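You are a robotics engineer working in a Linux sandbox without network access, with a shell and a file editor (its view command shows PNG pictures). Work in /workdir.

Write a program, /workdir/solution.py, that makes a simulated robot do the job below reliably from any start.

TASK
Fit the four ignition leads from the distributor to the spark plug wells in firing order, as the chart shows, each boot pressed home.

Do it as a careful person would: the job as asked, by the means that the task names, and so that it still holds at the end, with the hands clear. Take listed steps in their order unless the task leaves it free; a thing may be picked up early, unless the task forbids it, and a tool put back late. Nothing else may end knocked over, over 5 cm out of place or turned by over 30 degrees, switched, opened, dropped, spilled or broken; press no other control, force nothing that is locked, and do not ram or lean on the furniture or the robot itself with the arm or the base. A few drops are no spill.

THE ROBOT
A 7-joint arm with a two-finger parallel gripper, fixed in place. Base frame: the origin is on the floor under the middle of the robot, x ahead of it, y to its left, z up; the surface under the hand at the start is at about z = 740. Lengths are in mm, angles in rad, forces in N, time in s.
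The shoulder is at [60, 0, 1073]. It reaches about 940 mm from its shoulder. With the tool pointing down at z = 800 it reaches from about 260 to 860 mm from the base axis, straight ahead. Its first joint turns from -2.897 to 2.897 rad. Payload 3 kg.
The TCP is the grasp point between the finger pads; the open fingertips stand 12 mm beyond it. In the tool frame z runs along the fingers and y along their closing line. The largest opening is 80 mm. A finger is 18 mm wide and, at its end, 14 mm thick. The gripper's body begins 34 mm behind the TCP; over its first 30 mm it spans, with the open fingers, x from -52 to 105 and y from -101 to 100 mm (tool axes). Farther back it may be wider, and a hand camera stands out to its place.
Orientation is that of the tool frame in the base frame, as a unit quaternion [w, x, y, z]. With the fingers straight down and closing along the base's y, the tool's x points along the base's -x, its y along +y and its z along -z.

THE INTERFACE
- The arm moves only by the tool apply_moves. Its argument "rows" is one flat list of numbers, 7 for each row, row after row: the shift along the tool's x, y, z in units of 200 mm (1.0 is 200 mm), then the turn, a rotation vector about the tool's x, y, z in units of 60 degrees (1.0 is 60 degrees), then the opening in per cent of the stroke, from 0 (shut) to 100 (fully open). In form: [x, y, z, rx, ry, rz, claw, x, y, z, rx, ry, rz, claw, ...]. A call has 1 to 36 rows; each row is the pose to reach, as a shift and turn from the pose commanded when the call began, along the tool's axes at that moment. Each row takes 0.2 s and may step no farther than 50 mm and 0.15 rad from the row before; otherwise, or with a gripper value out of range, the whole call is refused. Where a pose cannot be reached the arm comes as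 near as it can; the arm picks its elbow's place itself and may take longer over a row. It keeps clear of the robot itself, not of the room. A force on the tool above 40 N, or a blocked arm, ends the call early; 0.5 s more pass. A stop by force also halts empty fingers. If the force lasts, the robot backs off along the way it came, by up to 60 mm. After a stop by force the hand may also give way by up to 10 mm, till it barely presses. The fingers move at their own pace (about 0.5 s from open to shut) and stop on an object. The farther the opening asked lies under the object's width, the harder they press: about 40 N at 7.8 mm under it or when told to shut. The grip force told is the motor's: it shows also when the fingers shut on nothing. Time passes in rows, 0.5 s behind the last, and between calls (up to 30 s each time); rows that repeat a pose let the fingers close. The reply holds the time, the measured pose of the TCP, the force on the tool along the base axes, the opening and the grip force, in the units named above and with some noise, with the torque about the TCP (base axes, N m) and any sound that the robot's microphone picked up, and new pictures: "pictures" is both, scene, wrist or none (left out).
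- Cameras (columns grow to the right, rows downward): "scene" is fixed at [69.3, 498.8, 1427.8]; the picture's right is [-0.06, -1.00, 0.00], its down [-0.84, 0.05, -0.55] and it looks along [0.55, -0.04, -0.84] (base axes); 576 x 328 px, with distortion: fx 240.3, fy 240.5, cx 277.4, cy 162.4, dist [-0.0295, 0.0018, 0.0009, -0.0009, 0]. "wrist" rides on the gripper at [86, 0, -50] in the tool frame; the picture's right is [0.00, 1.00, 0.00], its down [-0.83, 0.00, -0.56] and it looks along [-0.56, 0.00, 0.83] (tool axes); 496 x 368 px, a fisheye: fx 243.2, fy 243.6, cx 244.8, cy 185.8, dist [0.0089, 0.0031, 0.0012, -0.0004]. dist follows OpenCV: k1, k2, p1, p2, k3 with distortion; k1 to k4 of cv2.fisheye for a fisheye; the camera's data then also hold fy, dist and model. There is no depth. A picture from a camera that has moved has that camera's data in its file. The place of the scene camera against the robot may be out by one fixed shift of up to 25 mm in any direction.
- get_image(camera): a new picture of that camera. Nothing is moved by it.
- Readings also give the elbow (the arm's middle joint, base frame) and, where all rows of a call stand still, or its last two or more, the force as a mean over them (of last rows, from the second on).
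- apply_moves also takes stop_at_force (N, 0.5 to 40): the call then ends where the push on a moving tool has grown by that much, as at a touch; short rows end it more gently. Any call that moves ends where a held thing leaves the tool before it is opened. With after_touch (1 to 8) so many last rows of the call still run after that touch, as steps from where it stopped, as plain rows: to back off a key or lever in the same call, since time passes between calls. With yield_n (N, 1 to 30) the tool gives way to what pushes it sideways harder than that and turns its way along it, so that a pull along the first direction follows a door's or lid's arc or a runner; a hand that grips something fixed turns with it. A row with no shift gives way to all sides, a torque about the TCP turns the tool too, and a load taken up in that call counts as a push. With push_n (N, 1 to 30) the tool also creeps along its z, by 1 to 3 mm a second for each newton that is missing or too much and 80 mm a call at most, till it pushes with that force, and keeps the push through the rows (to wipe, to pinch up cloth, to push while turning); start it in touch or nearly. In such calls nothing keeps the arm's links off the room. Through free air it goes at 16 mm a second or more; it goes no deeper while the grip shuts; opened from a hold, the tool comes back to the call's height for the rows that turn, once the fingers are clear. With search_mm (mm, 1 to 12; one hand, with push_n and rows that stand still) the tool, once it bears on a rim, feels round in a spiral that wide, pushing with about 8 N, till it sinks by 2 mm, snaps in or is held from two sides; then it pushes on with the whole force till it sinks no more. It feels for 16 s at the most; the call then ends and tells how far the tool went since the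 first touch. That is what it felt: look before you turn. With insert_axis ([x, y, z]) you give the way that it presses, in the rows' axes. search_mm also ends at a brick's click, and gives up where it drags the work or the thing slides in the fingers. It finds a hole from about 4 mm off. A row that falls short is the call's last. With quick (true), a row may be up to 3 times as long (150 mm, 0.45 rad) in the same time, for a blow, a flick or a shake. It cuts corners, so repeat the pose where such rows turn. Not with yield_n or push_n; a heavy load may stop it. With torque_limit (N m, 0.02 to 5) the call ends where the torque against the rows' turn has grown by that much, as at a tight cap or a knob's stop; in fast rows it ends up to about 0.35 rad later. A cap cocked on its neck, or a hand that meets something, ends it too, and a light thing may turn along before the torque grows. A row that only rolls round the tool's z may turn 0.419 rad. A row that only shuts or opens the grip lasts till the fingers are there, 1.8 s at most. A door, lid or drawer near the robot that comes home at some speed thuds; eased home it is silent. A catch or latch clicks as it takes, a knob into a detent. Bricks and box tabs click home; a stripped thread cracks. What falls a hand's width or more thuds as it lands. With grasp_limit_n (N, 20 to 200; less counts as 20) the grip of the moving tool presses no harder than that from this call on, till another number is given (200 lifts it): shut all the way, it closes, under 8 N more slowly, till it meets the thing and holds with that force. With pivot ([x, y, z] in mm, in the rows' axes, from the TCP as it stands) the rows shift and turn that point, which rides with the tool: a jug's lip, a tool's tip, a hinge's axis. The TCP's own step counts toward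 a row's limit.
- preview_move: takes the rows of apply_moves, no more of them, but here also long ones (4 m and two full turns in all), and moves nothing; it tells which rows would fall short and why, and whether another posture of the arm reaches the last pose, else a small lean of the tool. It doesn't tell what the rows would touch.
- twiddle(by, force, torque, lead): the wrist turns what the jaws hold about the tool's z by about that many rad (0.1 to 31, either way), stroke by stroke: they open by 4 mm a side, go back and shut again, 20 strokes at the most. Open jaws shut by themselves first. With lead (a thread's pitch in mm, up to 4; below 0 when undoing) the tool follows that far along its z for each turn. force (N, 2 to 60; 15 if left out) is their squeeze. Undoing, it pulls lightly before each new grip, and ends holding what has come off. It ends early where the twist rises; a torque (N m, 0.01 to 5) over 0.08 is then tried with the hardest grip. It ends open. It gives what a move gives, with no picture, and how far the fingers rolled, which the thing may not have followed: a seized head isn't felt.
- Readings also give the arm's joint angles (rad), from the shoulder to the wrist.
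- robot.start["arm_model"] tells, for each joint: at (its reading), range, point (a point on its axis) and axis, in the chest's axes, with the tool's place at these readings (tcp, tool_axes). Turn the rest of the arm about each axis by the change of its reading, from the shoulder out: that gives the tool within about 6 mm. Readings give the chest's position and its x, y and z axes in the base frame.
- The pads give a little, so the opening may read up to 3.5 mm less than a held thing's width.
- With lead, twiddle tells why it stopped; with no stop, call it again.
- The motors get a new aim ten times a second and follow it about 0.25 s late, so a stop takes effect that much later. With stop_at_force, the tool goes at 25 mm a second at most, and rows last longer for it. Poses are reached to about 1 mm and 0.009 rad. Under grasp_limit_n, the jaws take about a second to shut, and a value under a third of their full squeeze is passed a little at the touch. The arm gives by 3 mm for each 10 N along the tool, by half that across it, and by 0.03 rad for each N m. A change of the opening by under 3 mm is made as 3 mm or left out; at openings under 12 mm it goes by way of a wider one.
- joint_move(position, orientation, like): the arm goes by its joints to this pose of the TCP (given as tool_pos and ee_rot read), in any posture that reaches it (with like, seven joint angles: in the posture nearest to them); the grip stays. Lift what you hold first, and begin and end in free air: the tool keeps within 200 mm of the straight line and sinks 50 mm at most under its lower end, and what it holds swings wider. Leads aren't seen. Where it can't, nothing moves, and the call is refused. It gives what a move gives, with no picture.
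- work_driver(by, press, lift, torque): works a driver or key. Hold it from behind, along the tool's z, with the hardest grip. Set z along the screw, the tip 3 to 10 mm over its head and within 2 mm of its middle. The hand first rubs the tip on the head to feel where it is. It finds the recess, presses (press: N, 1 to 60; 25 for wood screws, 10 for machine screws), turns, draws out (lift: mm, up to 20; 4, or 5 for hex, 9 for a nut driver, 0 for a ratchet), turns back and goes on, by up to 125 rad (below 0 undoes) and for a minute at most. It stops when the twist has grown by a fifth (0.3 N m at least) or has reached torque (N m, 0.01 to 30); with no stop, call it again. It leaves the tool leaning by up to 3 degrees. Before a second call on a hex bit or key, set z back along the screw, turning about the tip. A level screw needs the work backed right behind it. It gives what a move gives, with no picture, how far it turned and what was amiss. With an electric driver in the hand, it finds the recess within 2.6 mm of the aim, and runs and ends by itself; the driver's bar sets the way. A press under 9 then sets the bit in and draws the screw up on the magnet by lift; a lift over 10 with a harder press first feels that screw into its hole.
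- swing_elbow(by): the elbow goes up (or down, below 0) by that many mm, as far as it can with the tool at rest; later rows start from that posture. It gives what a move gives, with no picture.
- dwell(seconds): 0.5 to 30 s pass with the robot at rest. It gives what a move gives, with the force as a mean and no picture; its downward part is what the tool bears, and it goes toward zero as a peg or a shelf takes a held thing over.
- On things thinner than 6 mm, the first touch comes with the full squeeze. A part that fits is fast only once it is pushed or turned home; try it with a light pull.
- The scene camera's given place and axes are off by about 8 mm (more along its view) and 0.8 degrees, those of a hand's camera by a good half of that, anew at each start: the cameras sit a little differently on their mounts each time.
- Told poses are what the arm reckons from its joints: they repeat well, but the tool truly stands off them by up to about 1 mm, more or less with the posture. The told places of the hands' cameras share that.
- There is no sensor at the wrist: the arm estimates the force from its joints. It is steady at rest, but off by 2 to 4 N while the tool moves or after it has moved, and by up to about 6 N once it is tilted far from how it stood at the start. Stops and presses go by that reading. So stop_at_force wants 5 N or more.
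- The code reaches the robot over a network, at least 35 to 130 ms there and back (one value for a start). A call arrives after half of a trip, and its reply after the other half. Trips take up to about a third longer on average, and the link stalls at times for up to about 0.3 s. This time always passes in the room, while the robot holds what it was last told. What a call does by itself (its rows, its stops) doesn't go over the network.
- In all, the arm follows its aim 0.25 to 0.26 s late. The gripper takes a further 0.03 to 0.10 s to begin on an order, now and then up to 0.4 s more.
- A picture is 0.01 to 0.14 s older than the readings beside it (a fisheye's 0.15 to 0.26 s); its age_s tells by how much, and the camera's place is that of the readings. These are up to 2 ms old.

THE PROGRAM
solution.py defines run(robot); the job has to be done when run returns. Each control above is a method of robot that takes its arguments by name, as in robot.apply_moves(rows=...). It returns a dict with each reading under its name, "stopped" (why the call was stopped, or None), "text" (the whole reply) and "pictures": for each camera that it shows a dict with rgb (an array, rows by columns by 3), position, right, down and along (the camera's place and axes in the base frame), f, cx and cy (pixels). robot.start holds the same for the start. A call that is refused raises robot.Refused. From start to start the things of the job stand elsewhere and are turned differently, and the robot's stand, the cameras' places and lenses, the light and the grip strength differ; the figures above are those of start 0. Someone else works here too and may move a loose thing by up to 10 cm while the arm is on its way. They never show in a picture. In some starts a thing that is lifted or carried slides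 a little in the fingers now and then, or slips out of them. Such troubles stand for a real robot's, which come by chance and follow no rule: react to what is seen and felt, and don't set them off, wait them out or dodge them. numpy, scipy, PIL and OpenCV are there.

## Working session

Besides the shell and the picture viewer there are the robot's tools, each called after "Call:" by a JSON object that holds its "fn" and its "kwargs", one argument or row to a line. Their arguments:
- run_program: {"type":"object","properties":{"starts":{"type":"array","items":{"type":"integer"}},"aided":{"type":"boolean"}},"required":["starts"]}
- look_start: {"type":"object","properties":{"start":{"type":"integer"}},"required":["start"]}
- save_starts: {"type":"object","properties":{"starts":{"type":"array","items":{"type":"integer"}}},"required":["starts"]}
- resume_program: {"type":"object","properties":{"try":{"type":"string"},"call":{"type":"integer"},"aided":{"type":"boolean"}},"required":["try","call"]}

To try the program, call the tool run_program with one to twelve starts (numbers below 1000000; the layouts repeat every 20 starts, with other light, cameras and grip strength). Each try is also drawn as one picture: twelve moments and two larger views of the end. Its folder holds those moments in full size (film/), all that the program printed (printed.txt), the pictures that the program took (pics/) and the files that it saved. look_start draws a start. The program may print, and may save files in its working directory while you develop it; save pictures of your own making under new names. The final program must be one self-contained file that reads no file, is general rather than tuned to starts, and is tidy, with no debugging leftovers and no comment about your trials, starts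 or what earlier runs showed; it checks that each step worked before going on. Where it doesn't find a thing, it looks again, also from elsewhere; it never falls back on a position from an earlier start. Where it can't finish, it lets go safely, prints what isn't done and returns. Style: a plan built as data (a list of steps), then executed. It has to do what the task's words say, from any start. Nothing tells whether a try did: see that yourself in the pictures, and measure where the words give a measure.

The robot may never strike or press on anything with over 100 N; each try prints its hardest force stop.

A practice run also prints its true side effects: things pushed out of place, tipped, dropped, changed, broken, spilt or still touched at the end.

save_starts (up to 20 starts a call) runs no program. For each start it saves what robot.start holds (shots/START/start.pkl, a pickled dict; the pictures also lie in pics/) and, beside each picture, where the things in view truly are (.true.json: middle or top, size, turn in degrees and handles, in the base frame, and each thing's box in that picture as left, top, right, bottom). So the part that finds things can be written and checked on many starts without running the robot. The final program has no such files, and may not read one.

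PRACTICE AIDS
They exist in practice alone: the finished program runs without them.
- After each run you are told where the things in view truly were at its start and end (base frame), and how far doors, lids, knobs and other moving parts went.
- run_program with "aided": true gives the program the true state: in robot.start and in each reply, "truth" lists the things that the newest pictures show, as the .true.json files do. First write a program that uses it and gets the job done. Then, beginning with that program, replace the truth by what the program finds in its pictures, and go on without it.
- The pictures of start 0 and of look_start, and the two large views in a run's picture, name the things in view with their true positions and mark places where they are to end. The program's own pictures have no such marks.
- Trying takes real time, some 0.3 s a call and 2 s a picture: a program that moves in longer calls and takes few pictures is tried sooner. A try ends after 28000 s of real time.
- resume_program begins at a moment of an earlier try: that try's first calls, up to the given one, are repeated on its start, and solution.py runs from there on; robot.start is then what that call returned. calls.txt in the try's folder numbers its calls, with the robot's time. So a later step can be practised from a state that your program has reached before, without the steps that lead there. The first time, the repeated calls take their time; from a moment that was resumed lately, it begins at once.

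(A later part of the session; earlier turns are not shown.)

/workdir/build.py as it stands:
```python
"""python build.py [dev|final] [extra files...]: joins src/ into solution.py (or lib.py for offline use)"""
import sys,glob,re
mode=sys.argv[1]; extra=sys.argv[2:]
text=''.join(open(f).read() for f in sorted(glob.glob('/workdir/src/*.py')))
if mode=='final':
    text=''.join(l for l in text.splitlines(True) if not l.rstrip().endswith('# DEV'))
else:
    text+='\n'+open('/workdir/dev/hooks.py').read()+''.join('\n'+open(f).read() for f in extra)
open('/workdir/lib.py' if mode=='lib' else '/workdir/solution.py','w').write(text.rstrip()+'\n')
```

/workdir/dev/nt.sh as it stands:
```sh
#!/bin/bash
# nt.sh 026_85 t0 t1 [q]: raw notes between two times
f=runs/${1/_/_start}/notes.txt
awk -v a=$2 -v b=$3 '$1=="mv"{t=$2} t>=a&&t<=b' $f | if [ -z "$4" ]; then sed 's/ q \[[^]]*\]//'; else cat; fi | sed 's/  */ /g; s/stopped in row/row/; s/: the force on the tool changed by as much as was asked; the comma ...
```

Call:
{"fn": "run_program", "kwargs": {
  "starts": [161,164,171,172,166,167,173,160,163,169,174,179],
  "aided": true
}}

```text
start 161: the program ran to its end; ended at 1018 s after 423 calls; force stops 2, the hardest at 40 N; side effects: none; picture: runs/036_start161/film.png
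truly, at the start (base frame, mm): ignition lead middle [161.0, 797.0, 747.0]; spark plug boot middle [63.0, 737.0, 757.0], turned -49.0 degrees; distributor boot middle [94.0, 713.0, 749.0], turned -50.0 degrees; ignition lead middle [106.0, 744.0, 745.0]; spark plug boot middle [55.0, 642.0, 749.0], turned -14.0 degrees; distributor boot middle [100.0, 635.0, 748.0], turned -16.0 degrees; ignition lead middle [513.0, 353.0, 744.0]; spark plug boot middle [439.0, 262.0, 749.0], turned -21.0 degrees; distributor boot middle [484.0, 252.0, 748.0], turned -21.0 degrees; ignition lead middle [680.0, 330.0, 744.0]; spark plug boot middle [627.0, 228.0, 749.0], turned -16.0 degrees; distributor boot middle [673.0, 222.0, 748.0], turned -16.0 degrees
truly, at the end (base frame, mm): ignition lead middle [383.0, 535.0, 931.0]; spark plug boot middle [379.0, 477.0, 813.0], turned -73.0 degrees; distributor boot middle [406.0, 589.0, 846.0], turned 7.0 degrees; ignition lead middle [381.0, 575.0, 929.0]; spark plug boot middle [321.0, 535.0, 813.0], turned -77.0 degrees; distributor boot middle [462.0, 589.0, 846.0], turned -7.0 degrees; ignition lead middle [422.0, 513.0, 925.0]; spark plug boot middle [437.0, 419.0, 813.0], turned 112.0 degrees; distributor boot middle [433.0, 617.0, 846.0], turned 96.0 degrees; ignition lead middle [341.0, 587.0, 931.0]; spark plug boot middle [263.0, 592.0, 813.0], turned -23.0 degrees; distributor boot middle [433.0, 561.0, 846.0], turned 20.0 degrees
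All four leads are fitted.

start 164: the program ran to its end; ended at 1035 s after 449 calls; force stops 0; side effects: none; picture: runs/036_start164/film.png
truly, at the start (base frame, mm): ignition lead middle [185.0, 728.0, 744.0]; spark plug boot middle [86.0, 668.0, 749.0], turned -48.0 degrees; distributor boot middle [122.0, 639.0, 748.0], turned -48.0 degrees; ignition lead middle [300.0, 634.0, 744.0]; spark plug boot middle [192.0, 620.0, 749.0], turned -82.0 degrees; distributor boot middle [205.0, 575.0, 748.0], turned -82.0 degrees; ignition lead middle [665.0, 289.0, 744.0]; spark plug boot middle [563.0, 236.0, 749.0], turned -51.0 degrees; distributor boot middle [597.0, 204.0, 748.0], turned -51.0 degrees; ignition lead middle [784.0, 253.0, 744.0]; spark plug boot middle [708.0, 166.0, 749.0], turned -30.0 degrees; distributor boot middle [751.0, 149.0, 748.0], turned -30.0 degrees
truly, at the end (base frame, mm): ignition lead middle [536.0, 500.0, 905.0]; spark plug boot middle [485.0, 441.0, 813.0], turned -64.0 degrees; distributor boot middle [511.0, 554.0, 846.0], turned 95.0 degrees; ignition lead middle [463.0, 576.0, 877.0]; spark plug boot middle [369.0, 557.0, 813.0], turned -128.0 degrees; distributor boot middle [539.0, 525.0, 846.0], turned -93.0 degrees; ignition lead middle [485.0, 533.0, 931.0]; spark plug boot middle [427.0, 499.0, 813.0], turned -45.0 degrees; ignition lead middle [530.0, 478.0, 924.0]; spark plug boot middle [543.0, 383.0, 813.0], turned 72.0 degrees; distributor boot middle [540.0, 582.0, 846.0], turned 24.0 degrees
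All four leads are fitted.

start 171: the program ran to its end; ended at 3252 s after 1360 calls; force stops 1, the hardest at 40 N; side effects: none; picture: runs/036_start171/film.png
truly, at the start (base frame, mm): ignition lead middle [159.0, 812.0, 744.0]; spark plug boot middle [44.0, 811.0, 749.0], turned -78.0 degrees; distributor boot middle [60.0, 767.0, 748.0], turned -78.0 degrees; ignition lead middle [254.0, 749.0, 744.0]; spark plug boot middle [161.0, 680.0, 749.0], turned -42.0 degrees; distributor boot middle [200.0, 654.0, 748.0], turned -42.0 degrees; ignition lead middle [684.0, 447.0, 744.0]; spark plug boot middle [591.0, 380.0, 749.0], turned -43.0 degrees; distributor boot middle [626.0, 356.0, 748.0], turned -46.0 degrees; ignition lead middle [648.0, 321.0, 744.0]; spark plug boot middle [551.0, 258.0, 749.0], turned -47.0 degrees; distributor boot middle [588.0, 230.0, 748.0], turned -45.0 degrees
truly, at the end (base frame, mm): ignition lead middle [379.0, 591.0, 884.0]; spark plug boot middle [414.0, 512.0, 813.0], turned -38.0 degrees; distributor boot middle [440.0, 624.0, 847.0], turned 27.0 degrees; ignition lead middle [423.0, 592.0, 931.0]; spark plug boot middle [356.0, 570.0, 813.0], turned -46.0 degrees; distributor boot middle [497.0, 624.0, 846.0], turned 38.0 degrees; ignition lead middle [462.0, 547.0, 926.0]; spark plug boot middle [472.0, 454.0, 813.0], turned 75.0 degrees; distributor boot middle [469.0, 652.0, 846.0], turned 70.0 degrees; ignition lead middle [395.0, 610.0, 906.0]; spark plug boot middle [299.0, 628.0, 813.0], turned -37.0 degrees; distributor boot middle [469.0, 596.0, 846.0], turned -10.0 degrees
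seat the third lead's distributor boot: the boot is not home yet
seat the third lead's distributor boot: the boot is not home yet
seat the third lead's distributor boot: the boot is not home yet
seat the third lead's distributor boot: the boot is not home yet
seat the third lead's distributor boot: the boot is not home yet
seat the third lead's distributor boot: the boot is not home yet
seat the third lead's distributor boot: the boot is not home yet
seat the third lead's distributor boot: the fingers did not close on the cable alone
seat the third lead's distributor boot: the boot is not home yet
seat the third lead's distributor boot: the boot is not home yet
seat the fourth lead's plug boot: the boot is not home yet
seat the fourth lead's distributor boot: something is in the fingers' way
seat the fourth lead's distributor boot: the boot is not home yet
seat the fourth lead's distributor boot: the boot is not home yet
All four leads are fitted.

start 172: the program ran to its end; ended at 1035 s after 430 calls; force stops 1, the hardest at 40 N; side effects: none; picture: runs/036_start172/film.png
truly, at the start (base frame, mm): ignition lead middle [183.0, 780.0, 744.0]; spark plug boot middle [91.0, 710.0, 749.0], turned -42.0 degrees; distributor boot middle [130.0, 684.0, 748.0], turned -41.0 degrees; ignition lead middle [222.0, 712.0, 744.0]; spark plug boot middle [154.0, 618.0, 749.0], turned -24.0 degrees; distributor boot middle [199.0, 606.0, 748.0], turned -24.0 degrees; ignition lead middle [760.0, 364.0, 749.0]; spark plug boot middle [645.0, 353.0, 750.0], turned -74.0 degrees; distributor boot middle [664.0, 314.0, 749.0], turned -75.0 degrees; ignition lead middle [779.0, 355.0, 744.0]; spark plug boot middle [716.0, 253.0, 749.0], turned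 -21.0 degrees; distributor boot middle [784.0, 246.0, 748.0], turned -12.0 degrees
truly, at the end (base frame, mm): ignition lead middle [496.0, 512.0, 925.0]; spark plug boot middle [508.0, 419.0, 813.0], turned 77.0 degrees; distributor boot middle [504.0, 617.0, 846.0], turned 58.0 degrees; ignition lead middle [429.0, 596.0, 904.0]; spark plug boot middle [334.0, 593.0, 813.0], turned -50.0 degrees; distributor boot middle [504.0, 561.0, 846.0], turned -30.0 degrees; ignition lead middle [449.0, 573.0, 930.0]; spark plug boot middle [392.0, 534.0, 814.0], turned -69.0 degrees; distributor boot middle [532.0, 589.0, 846.0], turned 7.0 degrees; ignition lead middle [418.0, 555.0, 895.0]; spark plug boot middle [450.0, 477.0, 813.0], turned -36.0 degrees; distributor boot middle [476.0, 589.0, 846.0], turned 20.0 degrees
All four leads are fitted.

start 166: the program ran to its end; ended at 1462 s after 603 calls; force stops 0; side effects: none; picture: runs/036_start166/film.png
truly, at the start (base frame, mm): ignition lead middle [605.0, 427.0, 744.0]; spark plug boot middle [511.0, 493.0, 749.0], turned -114.0 degrees; distributor boot middle [499.0, 449.0, 748.0], turned -114.0 degrees; ignition lead middle [676.0, 291.0, 744.0]; spark plug boot middle [564.0, 319.0, 749.0], turned -93.0 degrees; distributor boot middle [569.0, 273.0, 748.0], turned -93.0 degrees; ignition lead middle [518.0, -143.0, 752.0]; spark plug boot middle [406.0, -121.0, 749.0], turned -88.0 degrees; distributor boot middle [413.0, -167.0, 748.0], turned -89.0 degrees; ignition lead middle [566.0, -256.0, 744.0]; spark plug boot middle [451.0, -262.0, 749.0], turned -76.0 degrees; distributor boot middle [469.0, -305.0, 748.0], turned -76.0 degrees
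truly, at the end (base frame, mm): ignition lead middle [615.0, 5.0, 925.0]; spark plug boot middle [555.0, -63.0, 813.0], turned 62.0 degrees; distributor boot middle [693.0, 80.0, 846.0], turned 59.0 degrees; ignition lead middle [600.0, 41.0, 934.0]; spark plug boot middle [555.0, 19.0, 813.0], turned -70.0 degrees; distributor boot middle [653.0, 80.0, 846.0], turned 63.0 degrees; ignition lead middle [608.0, 67.0, 930.0]; spark plug boot middle [555.0, 101.0, 813.0], turned -98.0 degrees; distributor boot middle [693.0, 40.0, 846.0], turned 3.0 degrees; ignition lead middle [601.0, 121.0, 931.0]; spark plug boot middle [555.0, 183.0, 813.0], turned -71.0 degrees; distributor boot middle [653.0, 40.0, 846.0], turned -14.0 degrees
seat the second lead's distributor boot: the boot found no way in
All four leads are fitted.

start 167: the program ran to its end; ended at 1459 s after 675 calls; force stops 0; side effects: none; picture: runs/036_start167/film.png
truly, at the start (base frame, mm): ignition lead middle [176.0, 742.0, 744.0]; spark plug boot middle [87.0, 668.0, 749.0], turned -39.0 degrees; distributor boot middle [127.0, 644.0, 748.0], turned -39.0 degrees; ignition lead middle [209.0, 456.0, 790.0]; spark plug boot middle [119.0, 433.0, 750.0], turned -56.0 degrees; distributor boot middle [150.0, 398.0, 748.0], turned -58.0 degrees; ignition lead middle [484.0, 199.0, 744.0]; spark plug boot middle [400.0, 116.0, 749.0], turned -20.0 degrees; distributor boot middle [445.0, 107.0, 748.0], turned -20.0 degrees; ignition lead middle [677.0, 119.0, 744.0]; spark plug boot middle [567.0, 84.0, 749.0], turned -61.0 degrees; distributor boot middle [595.0, 47.0, 748.0], turned -61.0 degrees
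truly, at the end (base frame, mm): ignition lead middle [436.0, 368.0, 924.0]; spark plug boot middle [437.0, 277.0, 813.0], turned 111.0 degrees; ignition lead middle [360.0, 397.0, 861.0]; spark plug boot middle [263.0, 451.0, 813.0], turned -7.0 degrees; distributor boot middle [433.0, 419.0, 846.0], turned -17.0 degrees; ignition lead middle [380.0, 456.0, 917.0]; spark plug boot middle [321.0, 393.0, 813.0], turned -31.0 degrees; distributor boot middle [462.0, 448.0, 846.0], turned 53.0 degrees; ignition lead middle [379.0, 388.0, 934.0]; spark plug boot middle [379.0, 335.0, 813.0], turned -25.0 degrees; distributor boot middle [405.0, 448.0, 846.0], turned 85.0 degrees
All four leads are fitted.

start 173: the program ran to its end; ended at 1060 s after 436 calls; force stops 0; side effects: none; picture: runs/036_start173/film.png
truly, at the start (base frame, mm): ignition lead middle [548.0, 638.0, 744.0]; spark plug boot middle [447.0, 583.0, 749.0], turned -50.0 degrees; distributor boot middle [481.0, 552.0, 748.0], turned -51.0 degrees; ignition lead middle [530.0, 500.0, 744.0]; spark plug boot middle [424.0, 454.0, 749.0], turned -55.0 degrees; distributor boot middle [456.0, 420.0, 748.0], turned -55.0 degrees; ignition lead middle [532.0, -168.0, 744.0]; spark plug boot middle [449.0, -89.0, 749.0], turned -122.0 degrees; distributor boot middle [430.0, -131.0, 748.0], turned -122.0 degrees; ignition lead middle [549.0, -278.0, 744.0]; spark plug boot middle [469.0, -195.0, 749.0], turned -124.0 degrees; distributor boot middle [448.0, -237.0, 748.0], turned -124.0 degrees
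truly, at the end (base frame, mm): ignition lead middle [565.0, 172.0, 933.0]; spark plug boot middle [505.0, 201.0, 813.0], turned -98.0 degrees; distributor boot middle [643.0, 140.0, 846.0], turned 71.0 degrees; ignition lead middle [543.0, 214.0, 930.0]; spark plug boot middle [505.0, 283.0, 813.0], turned -51.0 degrees; distributor boot middle [603.0, 140.0, 846.0], turned -73.0 degrees; ignition lead middle [540.0, 164.0, 931.0]; spark plug boot middle [505.0, 119.0, 813.0], turned -75.0 degrees; distributor boot middle [603.0, 180.0, 846.0], turned 0.0 degrees; ignition lead middle [567.0, 104.0, 925.0]; spark plug boot middle [505.0, 37.0, 813.0], turned 65.0 degrees; distributor boot middle [643.0, 180.0, 846.0], turned 63.0 degrees
seat the fourth lead's distributor boot: the arm was stopped: stopped in row 3: the held thing left the tool; the commanded pose is now the measured one
All four leads are fitted.

start 160: the program ran to its end; ended at 2008 s after 858 calls; force stops 2, the hardest at 57 N; side effects: none; picture: runs/036_start160/film.png
truly, at the start (base frame, mm): ignition lead middle [193.0, 645.0, 744.0]; spark plug boot middle [80.0, 620.0, 749.0], turned -66.0 degrees; distributor boot middle [105.0, 581.0, 748.0], turned -67.0 degrees; ignition lead middle [165.0, 548.0, 744.0]; spark plug boot middle [55.0, 512.0, 749.0], turned -60.0 degrees; distributor boot middle [83.0, 475.0, 748.0], turned -60.0 degrees; ignition lead middle [439.0, 231.0, 789.0]; spark plug boot middle [376.0, 167.0, 750.0], turned -38.0 degrees; distributor boot middle [416.0, 143.0, 748.0], turned -38.0 degrees; ignition lead middle [591.0, 43.0, 744.0]; spark plug boot middle [476.0, 47.0, 749.0], turned -81.0 degrees; distributor boot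 middle [490.0, 3.0, 748.0], turned -81.0 degrees; firing order chart middle [516.0, 662.0, 873.0], turned -43.0 degrees
truly, at the end (base frame, mm): ignition lead middle [378.0, 448.0, 922.0]; spark plug boot middle [321.0, 393.0, 813.0], turned -79.0 degrees; distributor boot middle [462.0, 448.0, 846.0], turned -2.0 degrees; ignition lead middle [379.0, 390.0, 934.0]; spark plug boot middle [379.0, 335.0, 813.0], turned -27.0 degrees; distributor boot middle [405.0, 447.0, 846.0], turned 65.0 degrees; ignition lead middle [342.0, 395.0, 866.0]; spark plug boot middle [263.0, 451.0, 813.0], turned -87.0 degrees; distributor boot middle [434.0, 420.0, 846.0], turned -18.0 degrees; ignition lead middle [431.0, 369.0, 925.0]; spark plug boot middle [437.0, 277.0, 813.0], turned 111.0 degrees
seat the first lead's distributor boot: the fingers did not close on the distributor boot alone
seat the first lead's distributor boot: the boot is not home yet
seat the first lead's distributor boot: the boot is not home yet
seat the first lead's distributor boot: the boot is not home yet
seat the first lead's distributor boot: the arm was stopped: stopped in row 1: the force on the tool passed its limit at 40 N (the readings are from after the stop); the commanded pose is now the measured one
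seat the fourth lead's plug boot: the boot is not home yet
seat the fourth lead's plug boot: the boot is not home yet
All four leads are fitted.

start 163: the program ran to its end; ended at 1189 s after 490 calls; force stops 0; side effects: none; picture: runs/036_start163/film.png
truly, at the start (base frame, mm): ignition lead middle [175.0, 762.0, 744.0]; spark plug boot middle [61.0, 740.0, 749.0], turned -67.0 degrees; distributor boot middle [85.0, 700.0, 748.0], turned -67.0 degrees; ignition lead middle [231.0, 611.0, 744.0]; spark plug boot middle [136.0, 572.0, 749.0], turned -76.0 degrees; distributor boot middle [154.0, 529.0, 748.0], turned -75.0 degrees; ignition lead middle [515.0, 307.0, 744.0]; spark plug boot middle [425.0, 231.0, 749.0], turned -19.0 degrees; distributor boot middle [470.0, 223.0, 748.0], turned -19.0 degrees; ignition lead middle [685.0, 236.0, 744.0]; spark plug boot middle [579.0, 191.0, 749.0], turned -55.0 degrees; distributor boot middle [611.0, 156.0, 748.0], turned -55.0 degrees
truly, at the end (base frame, mm): ignition lead middle [462.0, 476.0, 924.0]; spark plug boot middle [472.0, 383.0, 813.0], turned 85.0 degrees; distributor boot middle [469.0, 582.0, 846.0], turned 66.0 degrees; ignition lead middle [365.0, 560.0, 925.0]; spark plug boot middle [299.0, 557.0, 813.0], turned -22.0 degrees; distributor boot middle [468.0, 525.0, 846.0], turned -21.0 degrees; ignition lead middle [422.0, 556.0, 917.0]; spark plug boot middle [356.0, 499.0, 813.0], turned -30.0 degrees; distributor boot middle [497.0, 554.0, 846.0], turned 63.0 degrees; ignition lead middle [421.0, 490.0, 936.0]; spark plug boot middle [414.0, 441.0, 813.0], turned -38.0 degrees; distributor boot middle [441.0, 554.0, 846.0], turned 163.0 degrees
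All four leads are fitted.

start 169: the program ran to its end; ended at 3997 s after 1766 calls; force stops 10, the hardest at 48 N; side effects: none; picture: runs/036_start169/film.png
truly, at the start (base frame, mm): ignition lead middle [688.0, -27.0, 744.0]; spark plug boot middle [636.0, 76.0, 749.0], turned -142.0 degrees; distributor boot middle [604.0, 43.0, 748.0], turned -142.0 degrees; ignition lead middle [555.0, -109.0, 744.0]; spark plug boot middle [492.0, -27.0, 749.0], turned -149.0 degrees; distributor boot middle [456.0, -57.0, 748.0], turned -148.0 degrees; ignition lead middle [324.0, -474.0, 744.0]; spark plug boot middle [230.0, -403.0, 749.0], turned -101.0 degrees; distributor boot middle [227.0, -449.0, 748.0], turned -101.0 degrees; ignition lead middle [210.0, -561.0, 744.0]; spark plug boot middle [104.0, -516.0, 749.0], turned -102.0 degrees; distributor boot middle [101.0, -562.0, 748.0], turned -102.0 degrees; firing order chart middle [695.0, -480.0, 873.0], turned -130.0 degrees
truly, at the end (base frame, mm): ignition lead middle [438.0, -396.0, 890.0]; spark plug boot middle [348.0, -366.0, 813.0], turned 20.0 degrees; distributor boot middle [546.0, -363.0, 846.0], turned 19.0 degrees; ignition lead middle [514.0, -258.0, 925.0]; spark plug boot middle [522.0, -193.0, 813.0], turned -101.0 degrees; distributor boot middle [490.0, -362.0, 846.0], turned -99.0 degrees; ignition lead middle [232.0, -577.0, 772.0]; spark plug boot middle [296.0, -563.0, 749.0], turned 160.0 degrees; distributor boot middle [258.0, -510.0, 748.0], turned 157.0 degrees; ignition lead middle [399.0, -319.0, 865.0]; spark plug boot middle [323.0, -236.0, 754.0], turned 1.0 degrees; distributor boot middle [517.0, -334.0, 853.0], turned -11.0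 degrees
seat the fourth lead's distributor boot: the fingers did not close on the distributor boot alone
seat the fourth lead's distributor boot: the arm was stopped: stopped in row 6: the held thing left the tool; the commanded pose is now the measured one
seat the fourth lead's distributor boot: the arm was stopped: stopped in row 11: the force on the tool changed by as much as was asked; the commanded pose now lies on the row's line, as far along as the tool got
seat the fourth lead's distributor boot: the arm was stopped: stopped in row 16: the force on the tool changed by as much as was asked; the commanded pose now lies on the row's line, as far along as the tool got
seat the fourth lead's distributor boot: the boot is not home yet
seat the fourth lead's distributor boot: the boot is not home yet
seat the fourth lead's distributor boot: something is in the fingers' way
seat the fourth lead's distributor boot: the arm found no way
seat the fourth lead's distributor boot: the boot is not home yet
seat the fourth lead's distributor boot: no lead comes to lie well
seat the fourth lead's distributor boot: no lead comes to lie well
seat the fourth lead's distributor boot: the lead is no longer where it was
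seat the fourth lead's distributor boot: no lead comes to lie well
seat the fourth lead's distributor boot: the arm was stopped: stopped in row 9: the held thing left the tool; the commanded pose is now the measured one
seat the fourth lead's distributor boot: the lead is no longer where it was
seat the fourth lead's distributor boot: something is in the fingers' way
Not done: seat the fourth lead's distributor boot; check all boots; stand clear

start 174: the program ran to its end; ended at 1070 s after 437 calls; force stops 0; side effects: none; picture: runs/036_start174/film.png
truly, at the start (base frame, mm): ignition lead middle [206.0, 703.0, 744.0]; spark plug boot middle [103.0, 652.0, 749.0], turned -52.0 degrees; distributor boot middle [136.0, 620.0, 748.0], turned -52.0 degrees; ignition lead middle [245.0, 554.0, 744.0]; spark plug boot middle [166.0, 485.0, 749.0], turned -53.0 degrees; distributor boot middle [198.0, 452.0, 748.0], turned -53.0 degrees; ignition lead middle [570.0, 230.0, 744.0]; spark plug boot middle [478.0, 162.0, 749.0], turned -42.0 degrees; distributor boot middle [516.0, 136.0, 748.0], turned -42.0 degrees; ignition lead middle [767.0, 269.0, 744.0]; spark plug boot middle [679.0, 194.0, 749.0], turned -39.0 degrees; distributor boot middle [719.0, 171.0, 748.0], turned -39.0 degrees
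truly, at the end (base frame, mm): ignition lead middle [447.0, 511.0, 927.0]; spark plug boot middle [392.0, 464.0, 813.0], turned -56.0 degrees; distributor boot middle [532.0, 518.0, 846.0], turned 26.0 degrees; ignition lead middle [407.0, 539.0, 893.0]; spark plug boot middle [334.0, 522.0, 813.0], turned -53.0 degrees; distributor boot middle [504.0, 490.0, 846.0], turned -58.0 degrees; ignition lead middle [456.0, 456.0, 936.0]; spark plug boot middle [450.0, 406.0, 813.0], turned -26.0 degrees; distributor boot middle [476.0, 518.0, 846.0], turned 162.0 degrees; ignition lead middle [497.0, 440.0, 925.0]; spark plug boot middle [508.0, 348.0, 813.0], turned 85.0 degrees; distributor boot middle [504.0, 546.0, 846.0], turned 59.0 degrees
seat the first lead's distributor boot: the boot is not home yet
All four leads are fitted.

start 179: the program ran to its end; ended at 1510 s after 620 calls; force stops 0; side effects: none; picture: runs/036_start179/film.png
truly, at the start (base frame, mm): ignition lead middle [155.0, 754.0, 744.0]; spark plug boot middle [40.0, 749.0, 749.0], turned -76.0 degrees; distributor boot middle [57.0, 706.0, 748.0], turned -76.0 degrees; ignition lead middle [212.0, 684.0, 744.0]; spark plug boot middle [105.0, 662.0, 749.0], turned -76.0 degrees; distributor boot middle [122.0, 619.0, 748.0], turned -76.0 degrees; ignition lead middle [486.0, 297.0, 750.0]; spark plug boot middle [380.0, 278.0, 753.0], turned 92.0 degrees; distributor boot middle [395.0, 241.0, 748.0], turned 127.0 degrees; ignition lead middle [535.0, 262.0, 746.0]; spark plug boot middle [496.0, 152.0, 749.0], turned -8.0 degrees; distributor boot middle [553.0, 155.0, 748.0], turned -6.0 degrees
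truly, at the end (base frame, mm): ignition lead middle [355.0, 493.0, 934.0]; spark plug boot middle [344.0, 441.0, 813.0], turned -51.0 degrees; distributor boot middle [370.0, 553.0, 846.0], turned 73.0 degrees; ignition lead middle [302.0, 552.0, 930.0]; spark plug boot middle [228.0, 557.0, 813.0], turned -36.0 degrees; distributor boot middle [398.0, 525.0, 846.0], turned -15.0 degrees; ignition lead middle [354.0, 514.0, 931.0]; spark plug boot middle [286.0, 499.0, 813.0], turned 153.0 degrees; distributor boot middle [426.0, 554.0, 846.0], turned -61.0 degrees; ignition lead middle [398.0, 474.0, 925.0]; spark plug boot middle [402.0, 383.0, 813.0], turned 103.0 degrees; distributor boot middle [398.0, 582.0, 846.0], turned 105.0 degrees
seat the third lead's plug boot: something is in the fingers' way
All four leads are fitted.
```

```bash
cd /workdir; python dev/s.py 036 169 171 160 166 167 173 179 174
```

```text
== 169 Not done: seat the fourth lead's distributor boot; check all boots; stand clear 
1P@33 c39a90 c20a90 c4a45 c7a45 d4 p6 p-2 | 1D@275 f c6a40 d1 p-1 
2P@377 c5a40 c15a40 d4 p12 p6 p-2 | 2D@520 f c13a50 d1 p-1 
3P@637 c4a45 c6a45 d4 p-0 | 3D@763 f c6a50 d1 p-1 
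4P@872 c39a90 c4a90 c12a-70 c21a-70 d4 p-1 | 4D@1087 f c19a40 !fingers did not close on distributor boot alone | 4D.1@1169 f T120/R44 c44a-60 !arm was stopped: stopped in row 6: held thing left t | 4D.2@1260 f T128/R50 c55a50 !arm was stopped: stopped in row 11: force on too SNAG SNAG | 4D.3@1383 f T139/R79 c84a50 !arm was stopped: stopped in row 16: force on too F42 F44 F45 SNAG SNAG F47 SNAG SNAG SNAG F48 F46 SNAG F44 F46 SNAG F48 SNAG F44 SNAG POP SNAG THUD | 4D.4@1531 THUD f f(53,-83,-69) f(53,-83,-69) f(92,-42,9) f(92,-42,9) c8a40 p-2 p0 p2 p0 p-2 !boot is not home yet | 4D.5@1745 f f(53,-83,-69) f(91,-43,8) c27a-75 p2 p0 p3 p2 p1 !boot is not home yet | 4D.6@1939 f f(53,-83,-68) f(90,-46,5) T175/Rinf c175a50 !something is in fingers' way | 4D.7@2108 f refu refu refu refu prev !arm found no way | 4D.8@2205 f(33,80,34) f(29,-133,-66) f(29,-133,-66) f(94,-42,8) T276/Rinf c73a-75 POP c13a-75 !boot is not home yet | 4D.9@2397 f f(29,-133,-65) c82a-125 c9a-125 c66a-90 c3a-90 c54a-90 c9a-90 !no lead comes to lie well | 4D.10@2750 c54a-90 c7a-90 c54a-90 c3a-90 c57a-110 c2a-110 !no lead comes to lie well | 4D.11@3028 c63a-125 c6a-125 c54a-90 c6a-90 !lead is no longer where it was | 4D.12@3270 studyerr3 c54a-90 c2a-90 c54a-90 c5a-90 c54a-90 ready0.59 c4a-90 !no lead comes to lie well | 4D.13@3541 c54a-90 THUD !arm was stopped: stopped in row 9: held thing left t | 4D.14@3604 c83a-90 c10a-90 THUD !lead is no longer where it was | 4D.15@3732 c61a110 c5a110 c62a-110 c14a-110 c59a45 !something is in fingers' way
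== 171 All four leads are fitted. 
1P@35 c4a40 c3a40 d1 p0 | 1D@157 f c5a50 d5 p0 
2P@261 c48a90 c31a90 c4a45 c12a45 d1 p0 | 2D@461 f c82a50 d7 p4 p3 F40 p7 p7 p3 SNAG prev prev SNAG SNAG prev SNAG 
3P@641 c46a-140 c29a-140 c22a-70 c24a-70 d4 p-0 | 3D@860 f T124/R16 c16a50 !boot is not home yet | 3D.1@949 f T120/R6 c13a40 !boot is not home yet | 3D.2@1039 f T112/R26 c30a60 !boot is not home yet | 3D.3@1130 f T233/Rinf c1a50 POP c20a50 !boot is not home yet | 3D.4@1231 c49a-90 c17a-90 c42a55 THUD c19a55 c12a-80 c65a-80 d1 p1 !boot is not home yet | 3D.5@1556 f T142/R19 c19a50 !boot is not home yet | 3D.6@1642 f T258/R37 c44a50 prev prev prev prev SNAG prev prev prev prev SNAG prev SNAG prev prev prev prev SNAG !boot is not home yet | 3D.7@1781 f f T195/R21 c22a40 !fingers did not close on cable alone | 3D.8@1872 f(98,-64,7) f(98,-64,7) T254/Rinf c7a60 POP c26a60 !boot is not home yet | 3D.9@1986 c39a-90 c9a-90 c10a45 c36a45 d2 p-0 !boot is not home yet | 3D.10@2198 f c79a50 helderr3 d14 p-0 
4P@2352 c39a90 c7a90 c38a70 c3a70 c12a-70 c18a-70 d2 p8 p6 p5 p4 p2 SNAG SNAG !boot is not home yet | 4P.1@2671 f f c60a50 p-1 | 4D@2790 f(-103,-47,8) T256/R81 c81a60 !something is in fingers' way | 4D.1@2870 f(-102,-47,9) T284/R119 c119a60 !boot is not home yet | 4D.2@2971 f(-54,-66,-60) f(-53,-66,-60) Tinf/R12 c15a50 !boot is not home yet | 4D.3@3085 f(27,-72,-60) f(27,-72,-60) c25a50 d1 p1 | check @3232 | stand @3247
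== 160 All four leads are fitted. refu refu refu refu 
1P@62 refu refu c40a90 c9a90 c4a40 c24a40 d6 p7 p-2 prev | 1D@315 f f(-146,-76,-69) c41a-60 !fingers did not close on distributor boot alone | 1D.1@415 f(-165,-77,-68) T125/R6 c6a50 !boot is not home yet | 1D.2@530 f(-151,-95,-69) f(-151,-96,-68) T111/R29 c30a50 !boot is not home yet | 1D.3@655 f(-174,-81,-70) f(-175,-80,-68) T136/R43 c48a-75 !boot is not home yet | 1D.4@773 f(-173,-62,-70) f(-173,-81,-68) T139/Rinf c139a30 F57 F40 !arm was stopped: stopped in row 1: force on tool | 1D.5@868 f(-172,-79,-67) T127/Rinf c131a-50 helderr4 d4 p9 p7 p-1 
2P@1001 c5a40 c14a40 prev c18a40 d1 p9 p-2 | 2D@1139 f c11a50 d1 p-1 
3P@1238 c4a45 c6a45 d4 p-0 | 3D@1351 f c7a50 d6 p0 
4P@1472 c12a-70 c39a-70 d2 p6 p3 p3 p-0 p2 !boot is not home yet | 4P.1@1602 f c52a-75 p6 p4 p4 p-0 p1 !boot is not home yet | 4P.2@1730 f c113a30 refu refu refu refu prev c119a30 refu refu refu refu prev c122a-75 refu refu refu p0 | 4D@1882 f(1,-37,1) c16a50 d1 p-0 | check @1988 | stand @2003
== 166 All four leads are fitted. 
1P@33 c4a40 c3a40 d4 p-0 | 1D@158 f c6a50 d1 p-1 
2P@260 c49a90 c18a90 c4a45 c12a45 d1 p-1 | 2D@463 f c19a50 helderr11 d2 d7 d1 d2 d2 d1 d1 d8 !boot found no way in | 2D.1@712 f c35a50 d1 p0 
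3P@825 c4a45 c5a45 d6 p-0 | 3D@954 f c7a50 d4 p-0 
4P@1072 c39a90 c8a90 c8a45 c25a45 helderr3 d5 p-1 | 4D@1293 f c11a50 d8 p0 | check @1440 | stand @1457
== 167 All four leads are fitted. refu refu refu refu 
1P@64 c39a90 c9a90 refu refu refu refu c39a90 c6a90 refu refu refu refu c6a45 c5a45 d7 p-0 | 1D@422 f c24a-75 refu refu refu refu prev c25a-75 refu refu refu refu prev c25a-75 refu refu refu refu prev c65a-40 refu refu refu d1 p-0 
2P@571 c5a40 c14a40 prev c17a40 d1 p0 | 2D@690 f c13a50 d1 p1 p1 
3P@809 c20a-70 c13a-70 helderr5 d15 p17 p14 p-2 | 3D@975 f freeerr4 c21a50 helderr4 d6 p-0 
4P@1097 c39a90 c8a90 c11a40 c39a40 d2 p4 p-1 | 4D@1311 f c14a50 helderr5 d4 p0 | check @1439 | stand @1454
== 173 All four leads are fitted. 
1P@31 c7a45 c9a45 d5 p-0 | 1D@157 f c2a50 helderr8 d4 p3 p-2 
2P@277 c5a40 c17a40 d4 p-0 | 2D@400 f c13a50 d2 p0 
3P@516 c4a45 c6a45 d2 p-1 | 3D@620 f c6a50 d4 p-0 
4P@736 c12a-70 c18a-70 d1 p-0 | 4D@828 f c21a40 !arm was stopped: stopped in row 3: held thing left t | 4D.1@905 f c70a50 d1 p-0 | check @1039 | stand @1054
== 179 All four leads are fitted. 
1P@34 c22a-70 c23a-70 d4 p-2 | 1D@157 f c39a-40 d4 p-0 prev prev prev 
2P@270 c15a-70 c16a-70 d6 p-1 | 2D@389 f c29a50 d4 p-0 prev prev prev prev 
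3P@521 c89a-110 c16a-110 studyerr8 c81a70 !something is in fingers' way | 3P.1@692 studyerr15 c69a-70 ready0.42 c14a-70 c40a-110 c8a-110 c4a40 c6a40 d4 p6 p-1 | 3D@1013 f c5a50 d4 p-0 
4P@1131 c85a90 c2a90 c4a45 c21a45 d4 p-0 | 4D@1336 f c33a-75 helderr11 d10 p-1 | check @1490 | stand @1505
== 174 All four leads are fitted. 
1P@32 c44a-70 ready0.57 c40a-70 d4 p-0 | 1D@157 f T252/R3 c3a50 !boot is not home yet | 1D.1@240 f c8a40 d2 p1 
2P@333 c6a45 c12a45 d4 p-0 | 2D@454 f c52a40 d1 p1 prev prev prev 
3P@582 c24a-70 ready0.57 c22a-70 refu d4 p-0 | 3D@721 f c13a50 d1 p2 p0 
4P@837 c12a-70 ready0.56 c16a-70 d2 p-1 | 4D@935 f c13a50 d1 p0 | check @1049 | stand @1065
```

View /workdir/runs/036_start169/film.png

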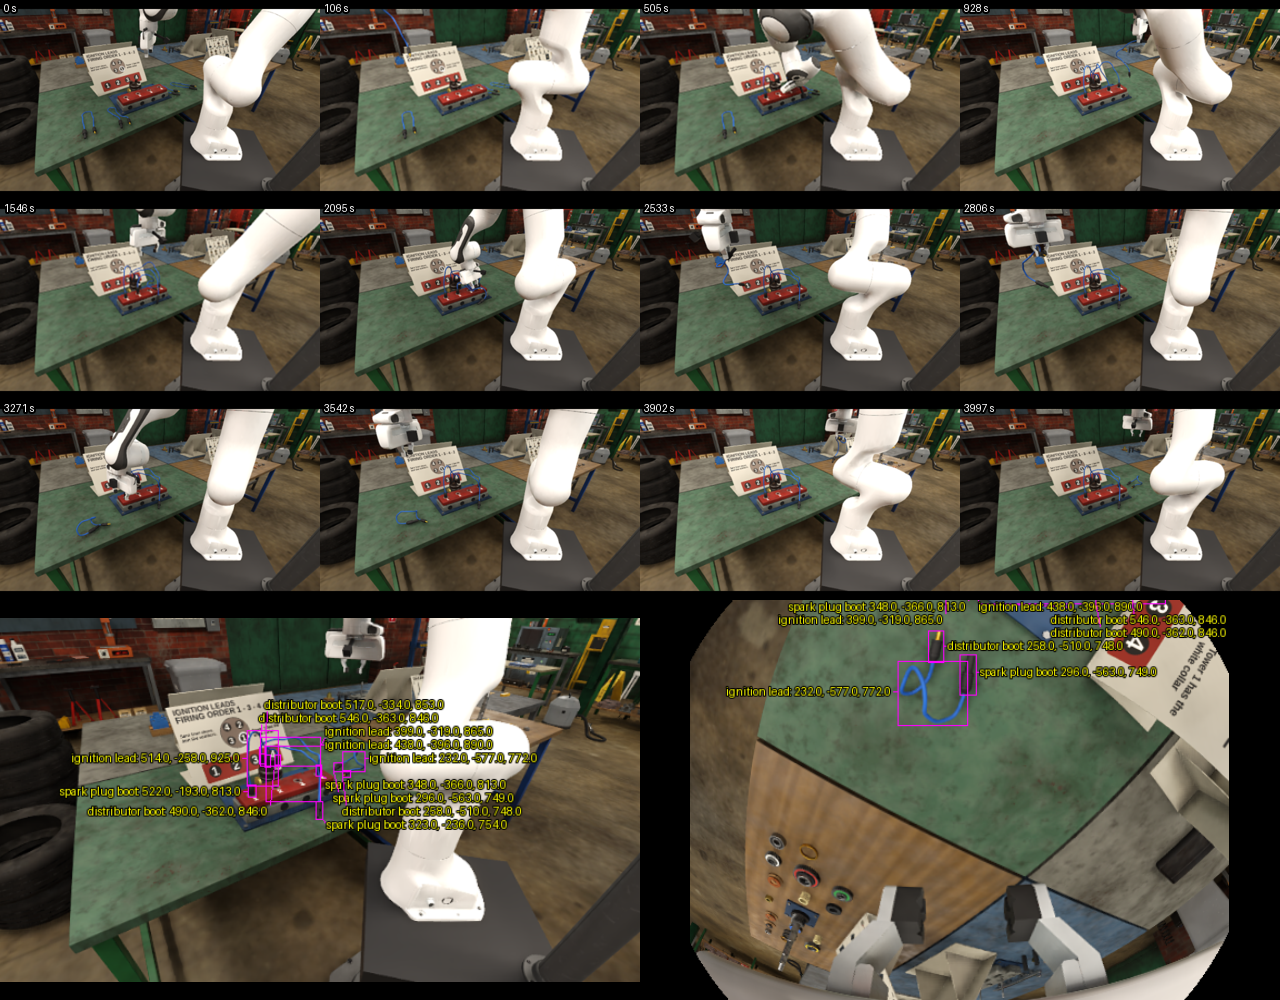

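```bash
cd /workdir && dev/nt.sh 036_169 1040 1175 | cut -c1-200 | tail -60; cat dev/v3.py; cat dev/v1.py
```

```text
 mv 1055.30 [ 452. -250.1 846.9] err [-0.63 0.67 9.11] F [1.6 0.1 1.2] w 17.80 row 21 touch 
 try [-2.16 9.91 0.15]
 mv 1059.00 [ 460.3 -245.3 846.9] err [ 0.64 -0.58 -0.42] F [ 2.4 -1.9 1. ] w 17.80 
 try [-3.97 -0.4 -9.32]
 mv 1060.80 [ 455.7 -248.9 846.5] err [4.8 2.79 0.11] F [3.4 0.1 0.4] w 17.60 row 6 touch 
 wall True [ 0.09 0.45 -0.06] [ 0.87 -3. 1.41]
 mv 1061.60 [ 460.9 -245.9 846.5] err [ 0. -0.1 0.1] F [ 2.2 -0.1 -0.1] w 17.60 
 mv 1063.50 [ 466.1 -242.9 846.5] err [-4.9 -2.99 -0.01] F [ 0.8 -1.7 -0.2] w 17.80 row 6 touch 
 wall True [ 0.05 -0.26 0.14] [0.38 0.15 1.84]
 mv 1064.30 [ 460.9 -245.9 846.5] err [0.3 0.2 0. ] F [ 2. -3.5 0. ] w 17.80 
 mv 1071.90 [ 460.2 -246. 817.9] err [0.48 0.73 8.59] F [ 2.4 -0.5 -0.1] w 17.90 row 34 touch HEARD snap
 press [ 0.94 -0.47 -1.16] 7 [ 2.4 -0.5 -0.1]
 mv 1073.40 [ 460.7 -245.3 826.5] err [0. 0. 0.] F [ 2.6 -0.8 -0. ] w 26.90 
 mv 1085.50 [ 444.8 -217.8 1114.9] err [ -0.2 -0.5 -30.6] F [ 0.2 0.4 -1.1] w 26.90 
 mv 1087.40 [ 444.8 -217.8 1114.9] err [ 0.15 -0.38 0.3 ] F [ 0.4 -0.2 0.1] w 26.90 
STEP seat the fourth lead's distributor boot 0 1087.40
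 mv 1091.70 [ 523.1 -359.5 1103.6] err [ 0.34 -0.09 0.5 ] F [-0.2 2. 0.4] w 26.90 
 mv 1093.30 [ 523.4 -359.6 1104.1] err [0.1 0.2 0. ] F [-0.2 2.1 0.4] w 79.70 
 pic 98 wrist
 mv 1095.70 [ 526.4 -279.8 1082.9] err [ 0.14 -0.58 0.5 ] F [-0.2 -0.5 1.5] w 79.70 
 mv 1097.50 [ 492.6 -165.4 1042.3] err [ 0.13 0.12 -0.13] F [ 0.2 0.3 -0.1] w 79.70 
 pic 99 wrist
 mv 1101.00 [ 414. -235.6 1089.9] err [ 0.24 -0.33 0.6 ] F [0.5 0.9 1.3] w 79.70 
 pic 100 wrist
 mv 1103.90 [ 320. -343.8 1042.3] err [-0.3 -0.07 0.17] F [2.6 1.2 0.8] w 79.70 
 pic 101 wrist
 mv 1108.00 [ 407.9 -213.3 1114.9] err [-0.12 -0.2 0.3 ] F [ 1.1 0. -0.6] w 79.70 
 mv 1109.30 [ 407.9 -213.3 998.9] err [ 0.18 -0.5 0.5 ] F [0.3 0.3 2. ] w 79.70 
 pic 102 wrist
 mv 1114.00 [ 388.1 -287.2 991.3] err [-0.02 -0.72 0.17] F [1.2 1.4 1.5] w 79.70 
 pic 103 wrist
 found distributor boot [ 21.3 -11.7 13.3] [ 0.31 -0.03 -0.95] 0.68
 found distributor boot [-32.3 113.4 46.6] [-0.99 0.01 0.1 ] 0.67
 free [np.float64(0.5), np.float64(0.29)] [ 24. -10. 2.] True
 truth free est-true [-0.44 -1.11 1.01] tilt 17.09 22 yaw -155.00
 options 448 1.00 492 0.00
 NB costs 19.42 inf
 mv 1128.10 [ 388.1 -287.9 991.5] err [0. 0.1 0. ] F [1.2 1.6 1.7] w 35.80 
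 move cost 19.42 alpha 40 [ 6.6 0. 19.2] [14, -19, 34] h5 t[18, -42] -> [27, 141, 45] h112 t[0, -40]
 mv 1129.50 [ 388.1 -288.1 1114.9] err [-0.11 -0.6 0.3 ] F [1.8 0. 0.5] w 35.80 
 mv 1131.90 [ 473.8 -363.6 1301. ] err [ 0.27 -0.47 0.05] F [0.3 1. 0.1] w 35.80 
 mv 1134.30 [ 487.7 -344.2 1305.6] err [-0.2 -0.61 -0.22] F [ 0. 0.5 -0.7] w 35.80 
 mv 1138.20 [ 496.7 -325.3 1315.9] err [0.05 0.43 0.08] F [1.8 0.1 0.8] w 35.80 
 mv 1140.50 [ 393.2 -252.6 1114.9] err [-0.11 -0.06 0.6 ] F [0.6 1.2 0.7] w 35.80 
 mv 1141.30 [ 393.2 -252.6 1114.9] err [-0.01 -0.16 0.7 ] F [0.5 0.9 0.6] w 35.80 
 mv 1146.20 [ 393.2 -252.6 887.5] err [ 0.19 -0.46 -1.05] F [ 1.4 1.1 -0.3] w 36.00 
 mv 1148.50 [ 393.2 -252.6 855. ] err [0.59 0.44 0.45] F [-0.1 -1.2 -0.3] w 35.80 
 mv 1149.70 [ 393.8 -252.2 855.5] err [-0.2 0.1 0.1] F [-0.1 -1.3 -0.3] w 28.10 
 mv 1152.20 [ 411.1 -276.6 843.7] err [-0.1 -0.19 -0.39] F [-0.3 -0.7 -0.1] w 28.10 
 pic 104 wrist
 mv 1153.70 [ 411. -276.8 843.3] err [-0.3 0.1 0.1] F [-0.2 -0.7 -0.4] w 4.90 
 mv 1155.50 [ 410.7 -276.7 843.4] err [-0.2 -0.1 0.1] F [-0.8 -0.5 -1. ] w 28.00 
 TROUBLE the fingers did not close on the distributor boot alone
 pic 105 wrist
 pic 106 scene
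 mv 1157.00 [ 410.5 -276.8 843.5] err [0. 0. 0.] F [-0.8 -0.5 -1.1] w 28.10 
 mv 1169.40 [ 392.5 -253. 1114.9] err [ 0.76 1.17 -0.3 ] F [-1.1 0.5 -0.2] w 27.90 
STEP seat the fourth lead's distributor boot 1 1169.40
 mv 1170.60 [ 393.4 -251.5 1114.9] err [-0.12 -0.23 -0.4 ] F [-1.4 0.6 -0.1] w 27.90 
 mv 1173.60 [ 497.3 -324.2 1316.4] err [ 0.74 0.66 -0.17] F [ 1. 0.1 -0.3] w 27.90 
"""v3.py run pics...: like v1 but scene pictures are cropped round the engine"""
import sys; sys.path.insert(0,'/workdir')
from lib import *
import tools
ims=[]
for a in sys.argv[1:]:
    if '_' in a:
        d='runs/'+a.replace('_','_start'); V=read_log(d); name=a; E=pickle.load(open(d+'/state.pkl','rb'))['engine']
    else:
        v=V[int(a)]; im=np.asarray(v.picture['rgb']).copy()
        im=(255*(im/255.)**0.75).astype(np.uint8)
        if im.shape[1]>500:
            p=v.picture; dd=np.array(E[0])+[0,0,110]+60*level(E[1])*0-p['position']; z=dd@p['along']; c=np.array([p['cx']+p['f']*(dd@p['right'])/z,p['cy']+p['f']*(dd@p['down'])/z])
            s=2.6; im=cv2.warpAffine(im,np.array([[s,0,248-s*c[0]],[0,s,200-s*c[1]]]),(496,368),flags=cv2.INTER_CUBIC)
        cv2.putText(im,f'{name}:{a}',(3,14),0,0.5,(255,255,0)); ims.append(im)
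tools.save('v.png',tools.tile(ims,3))
import sys; sys.path.insert(0,'/workdir')
from lib import *
import tools
ims=[]
for a in sys.argv[1:]:
    if '_' in a: V=read_log('runs/'+a.replace('_','_start')); name=a
    else:
        im=np.asarray(V[int(a)].picture['rgb']).copy()
        im=(255*(im/255.)**0.75).astype(np.uint8)
        im=cv2.resize(im,(496,368),interpolation=cv2.INTER_CUBIC); cv2.putText(im,f'{name}:{a}',(3,14),0,0.5,(255,255,0)); ims.append(im)
tools.save('v.png',tools.tile(ims,3))
```

```bash
cd /workdir && python build.py lib >/dev/null && python dev/v3.py 036_169 99 100 101 102 103 104 105 106 107
```

```text
(no output)
```

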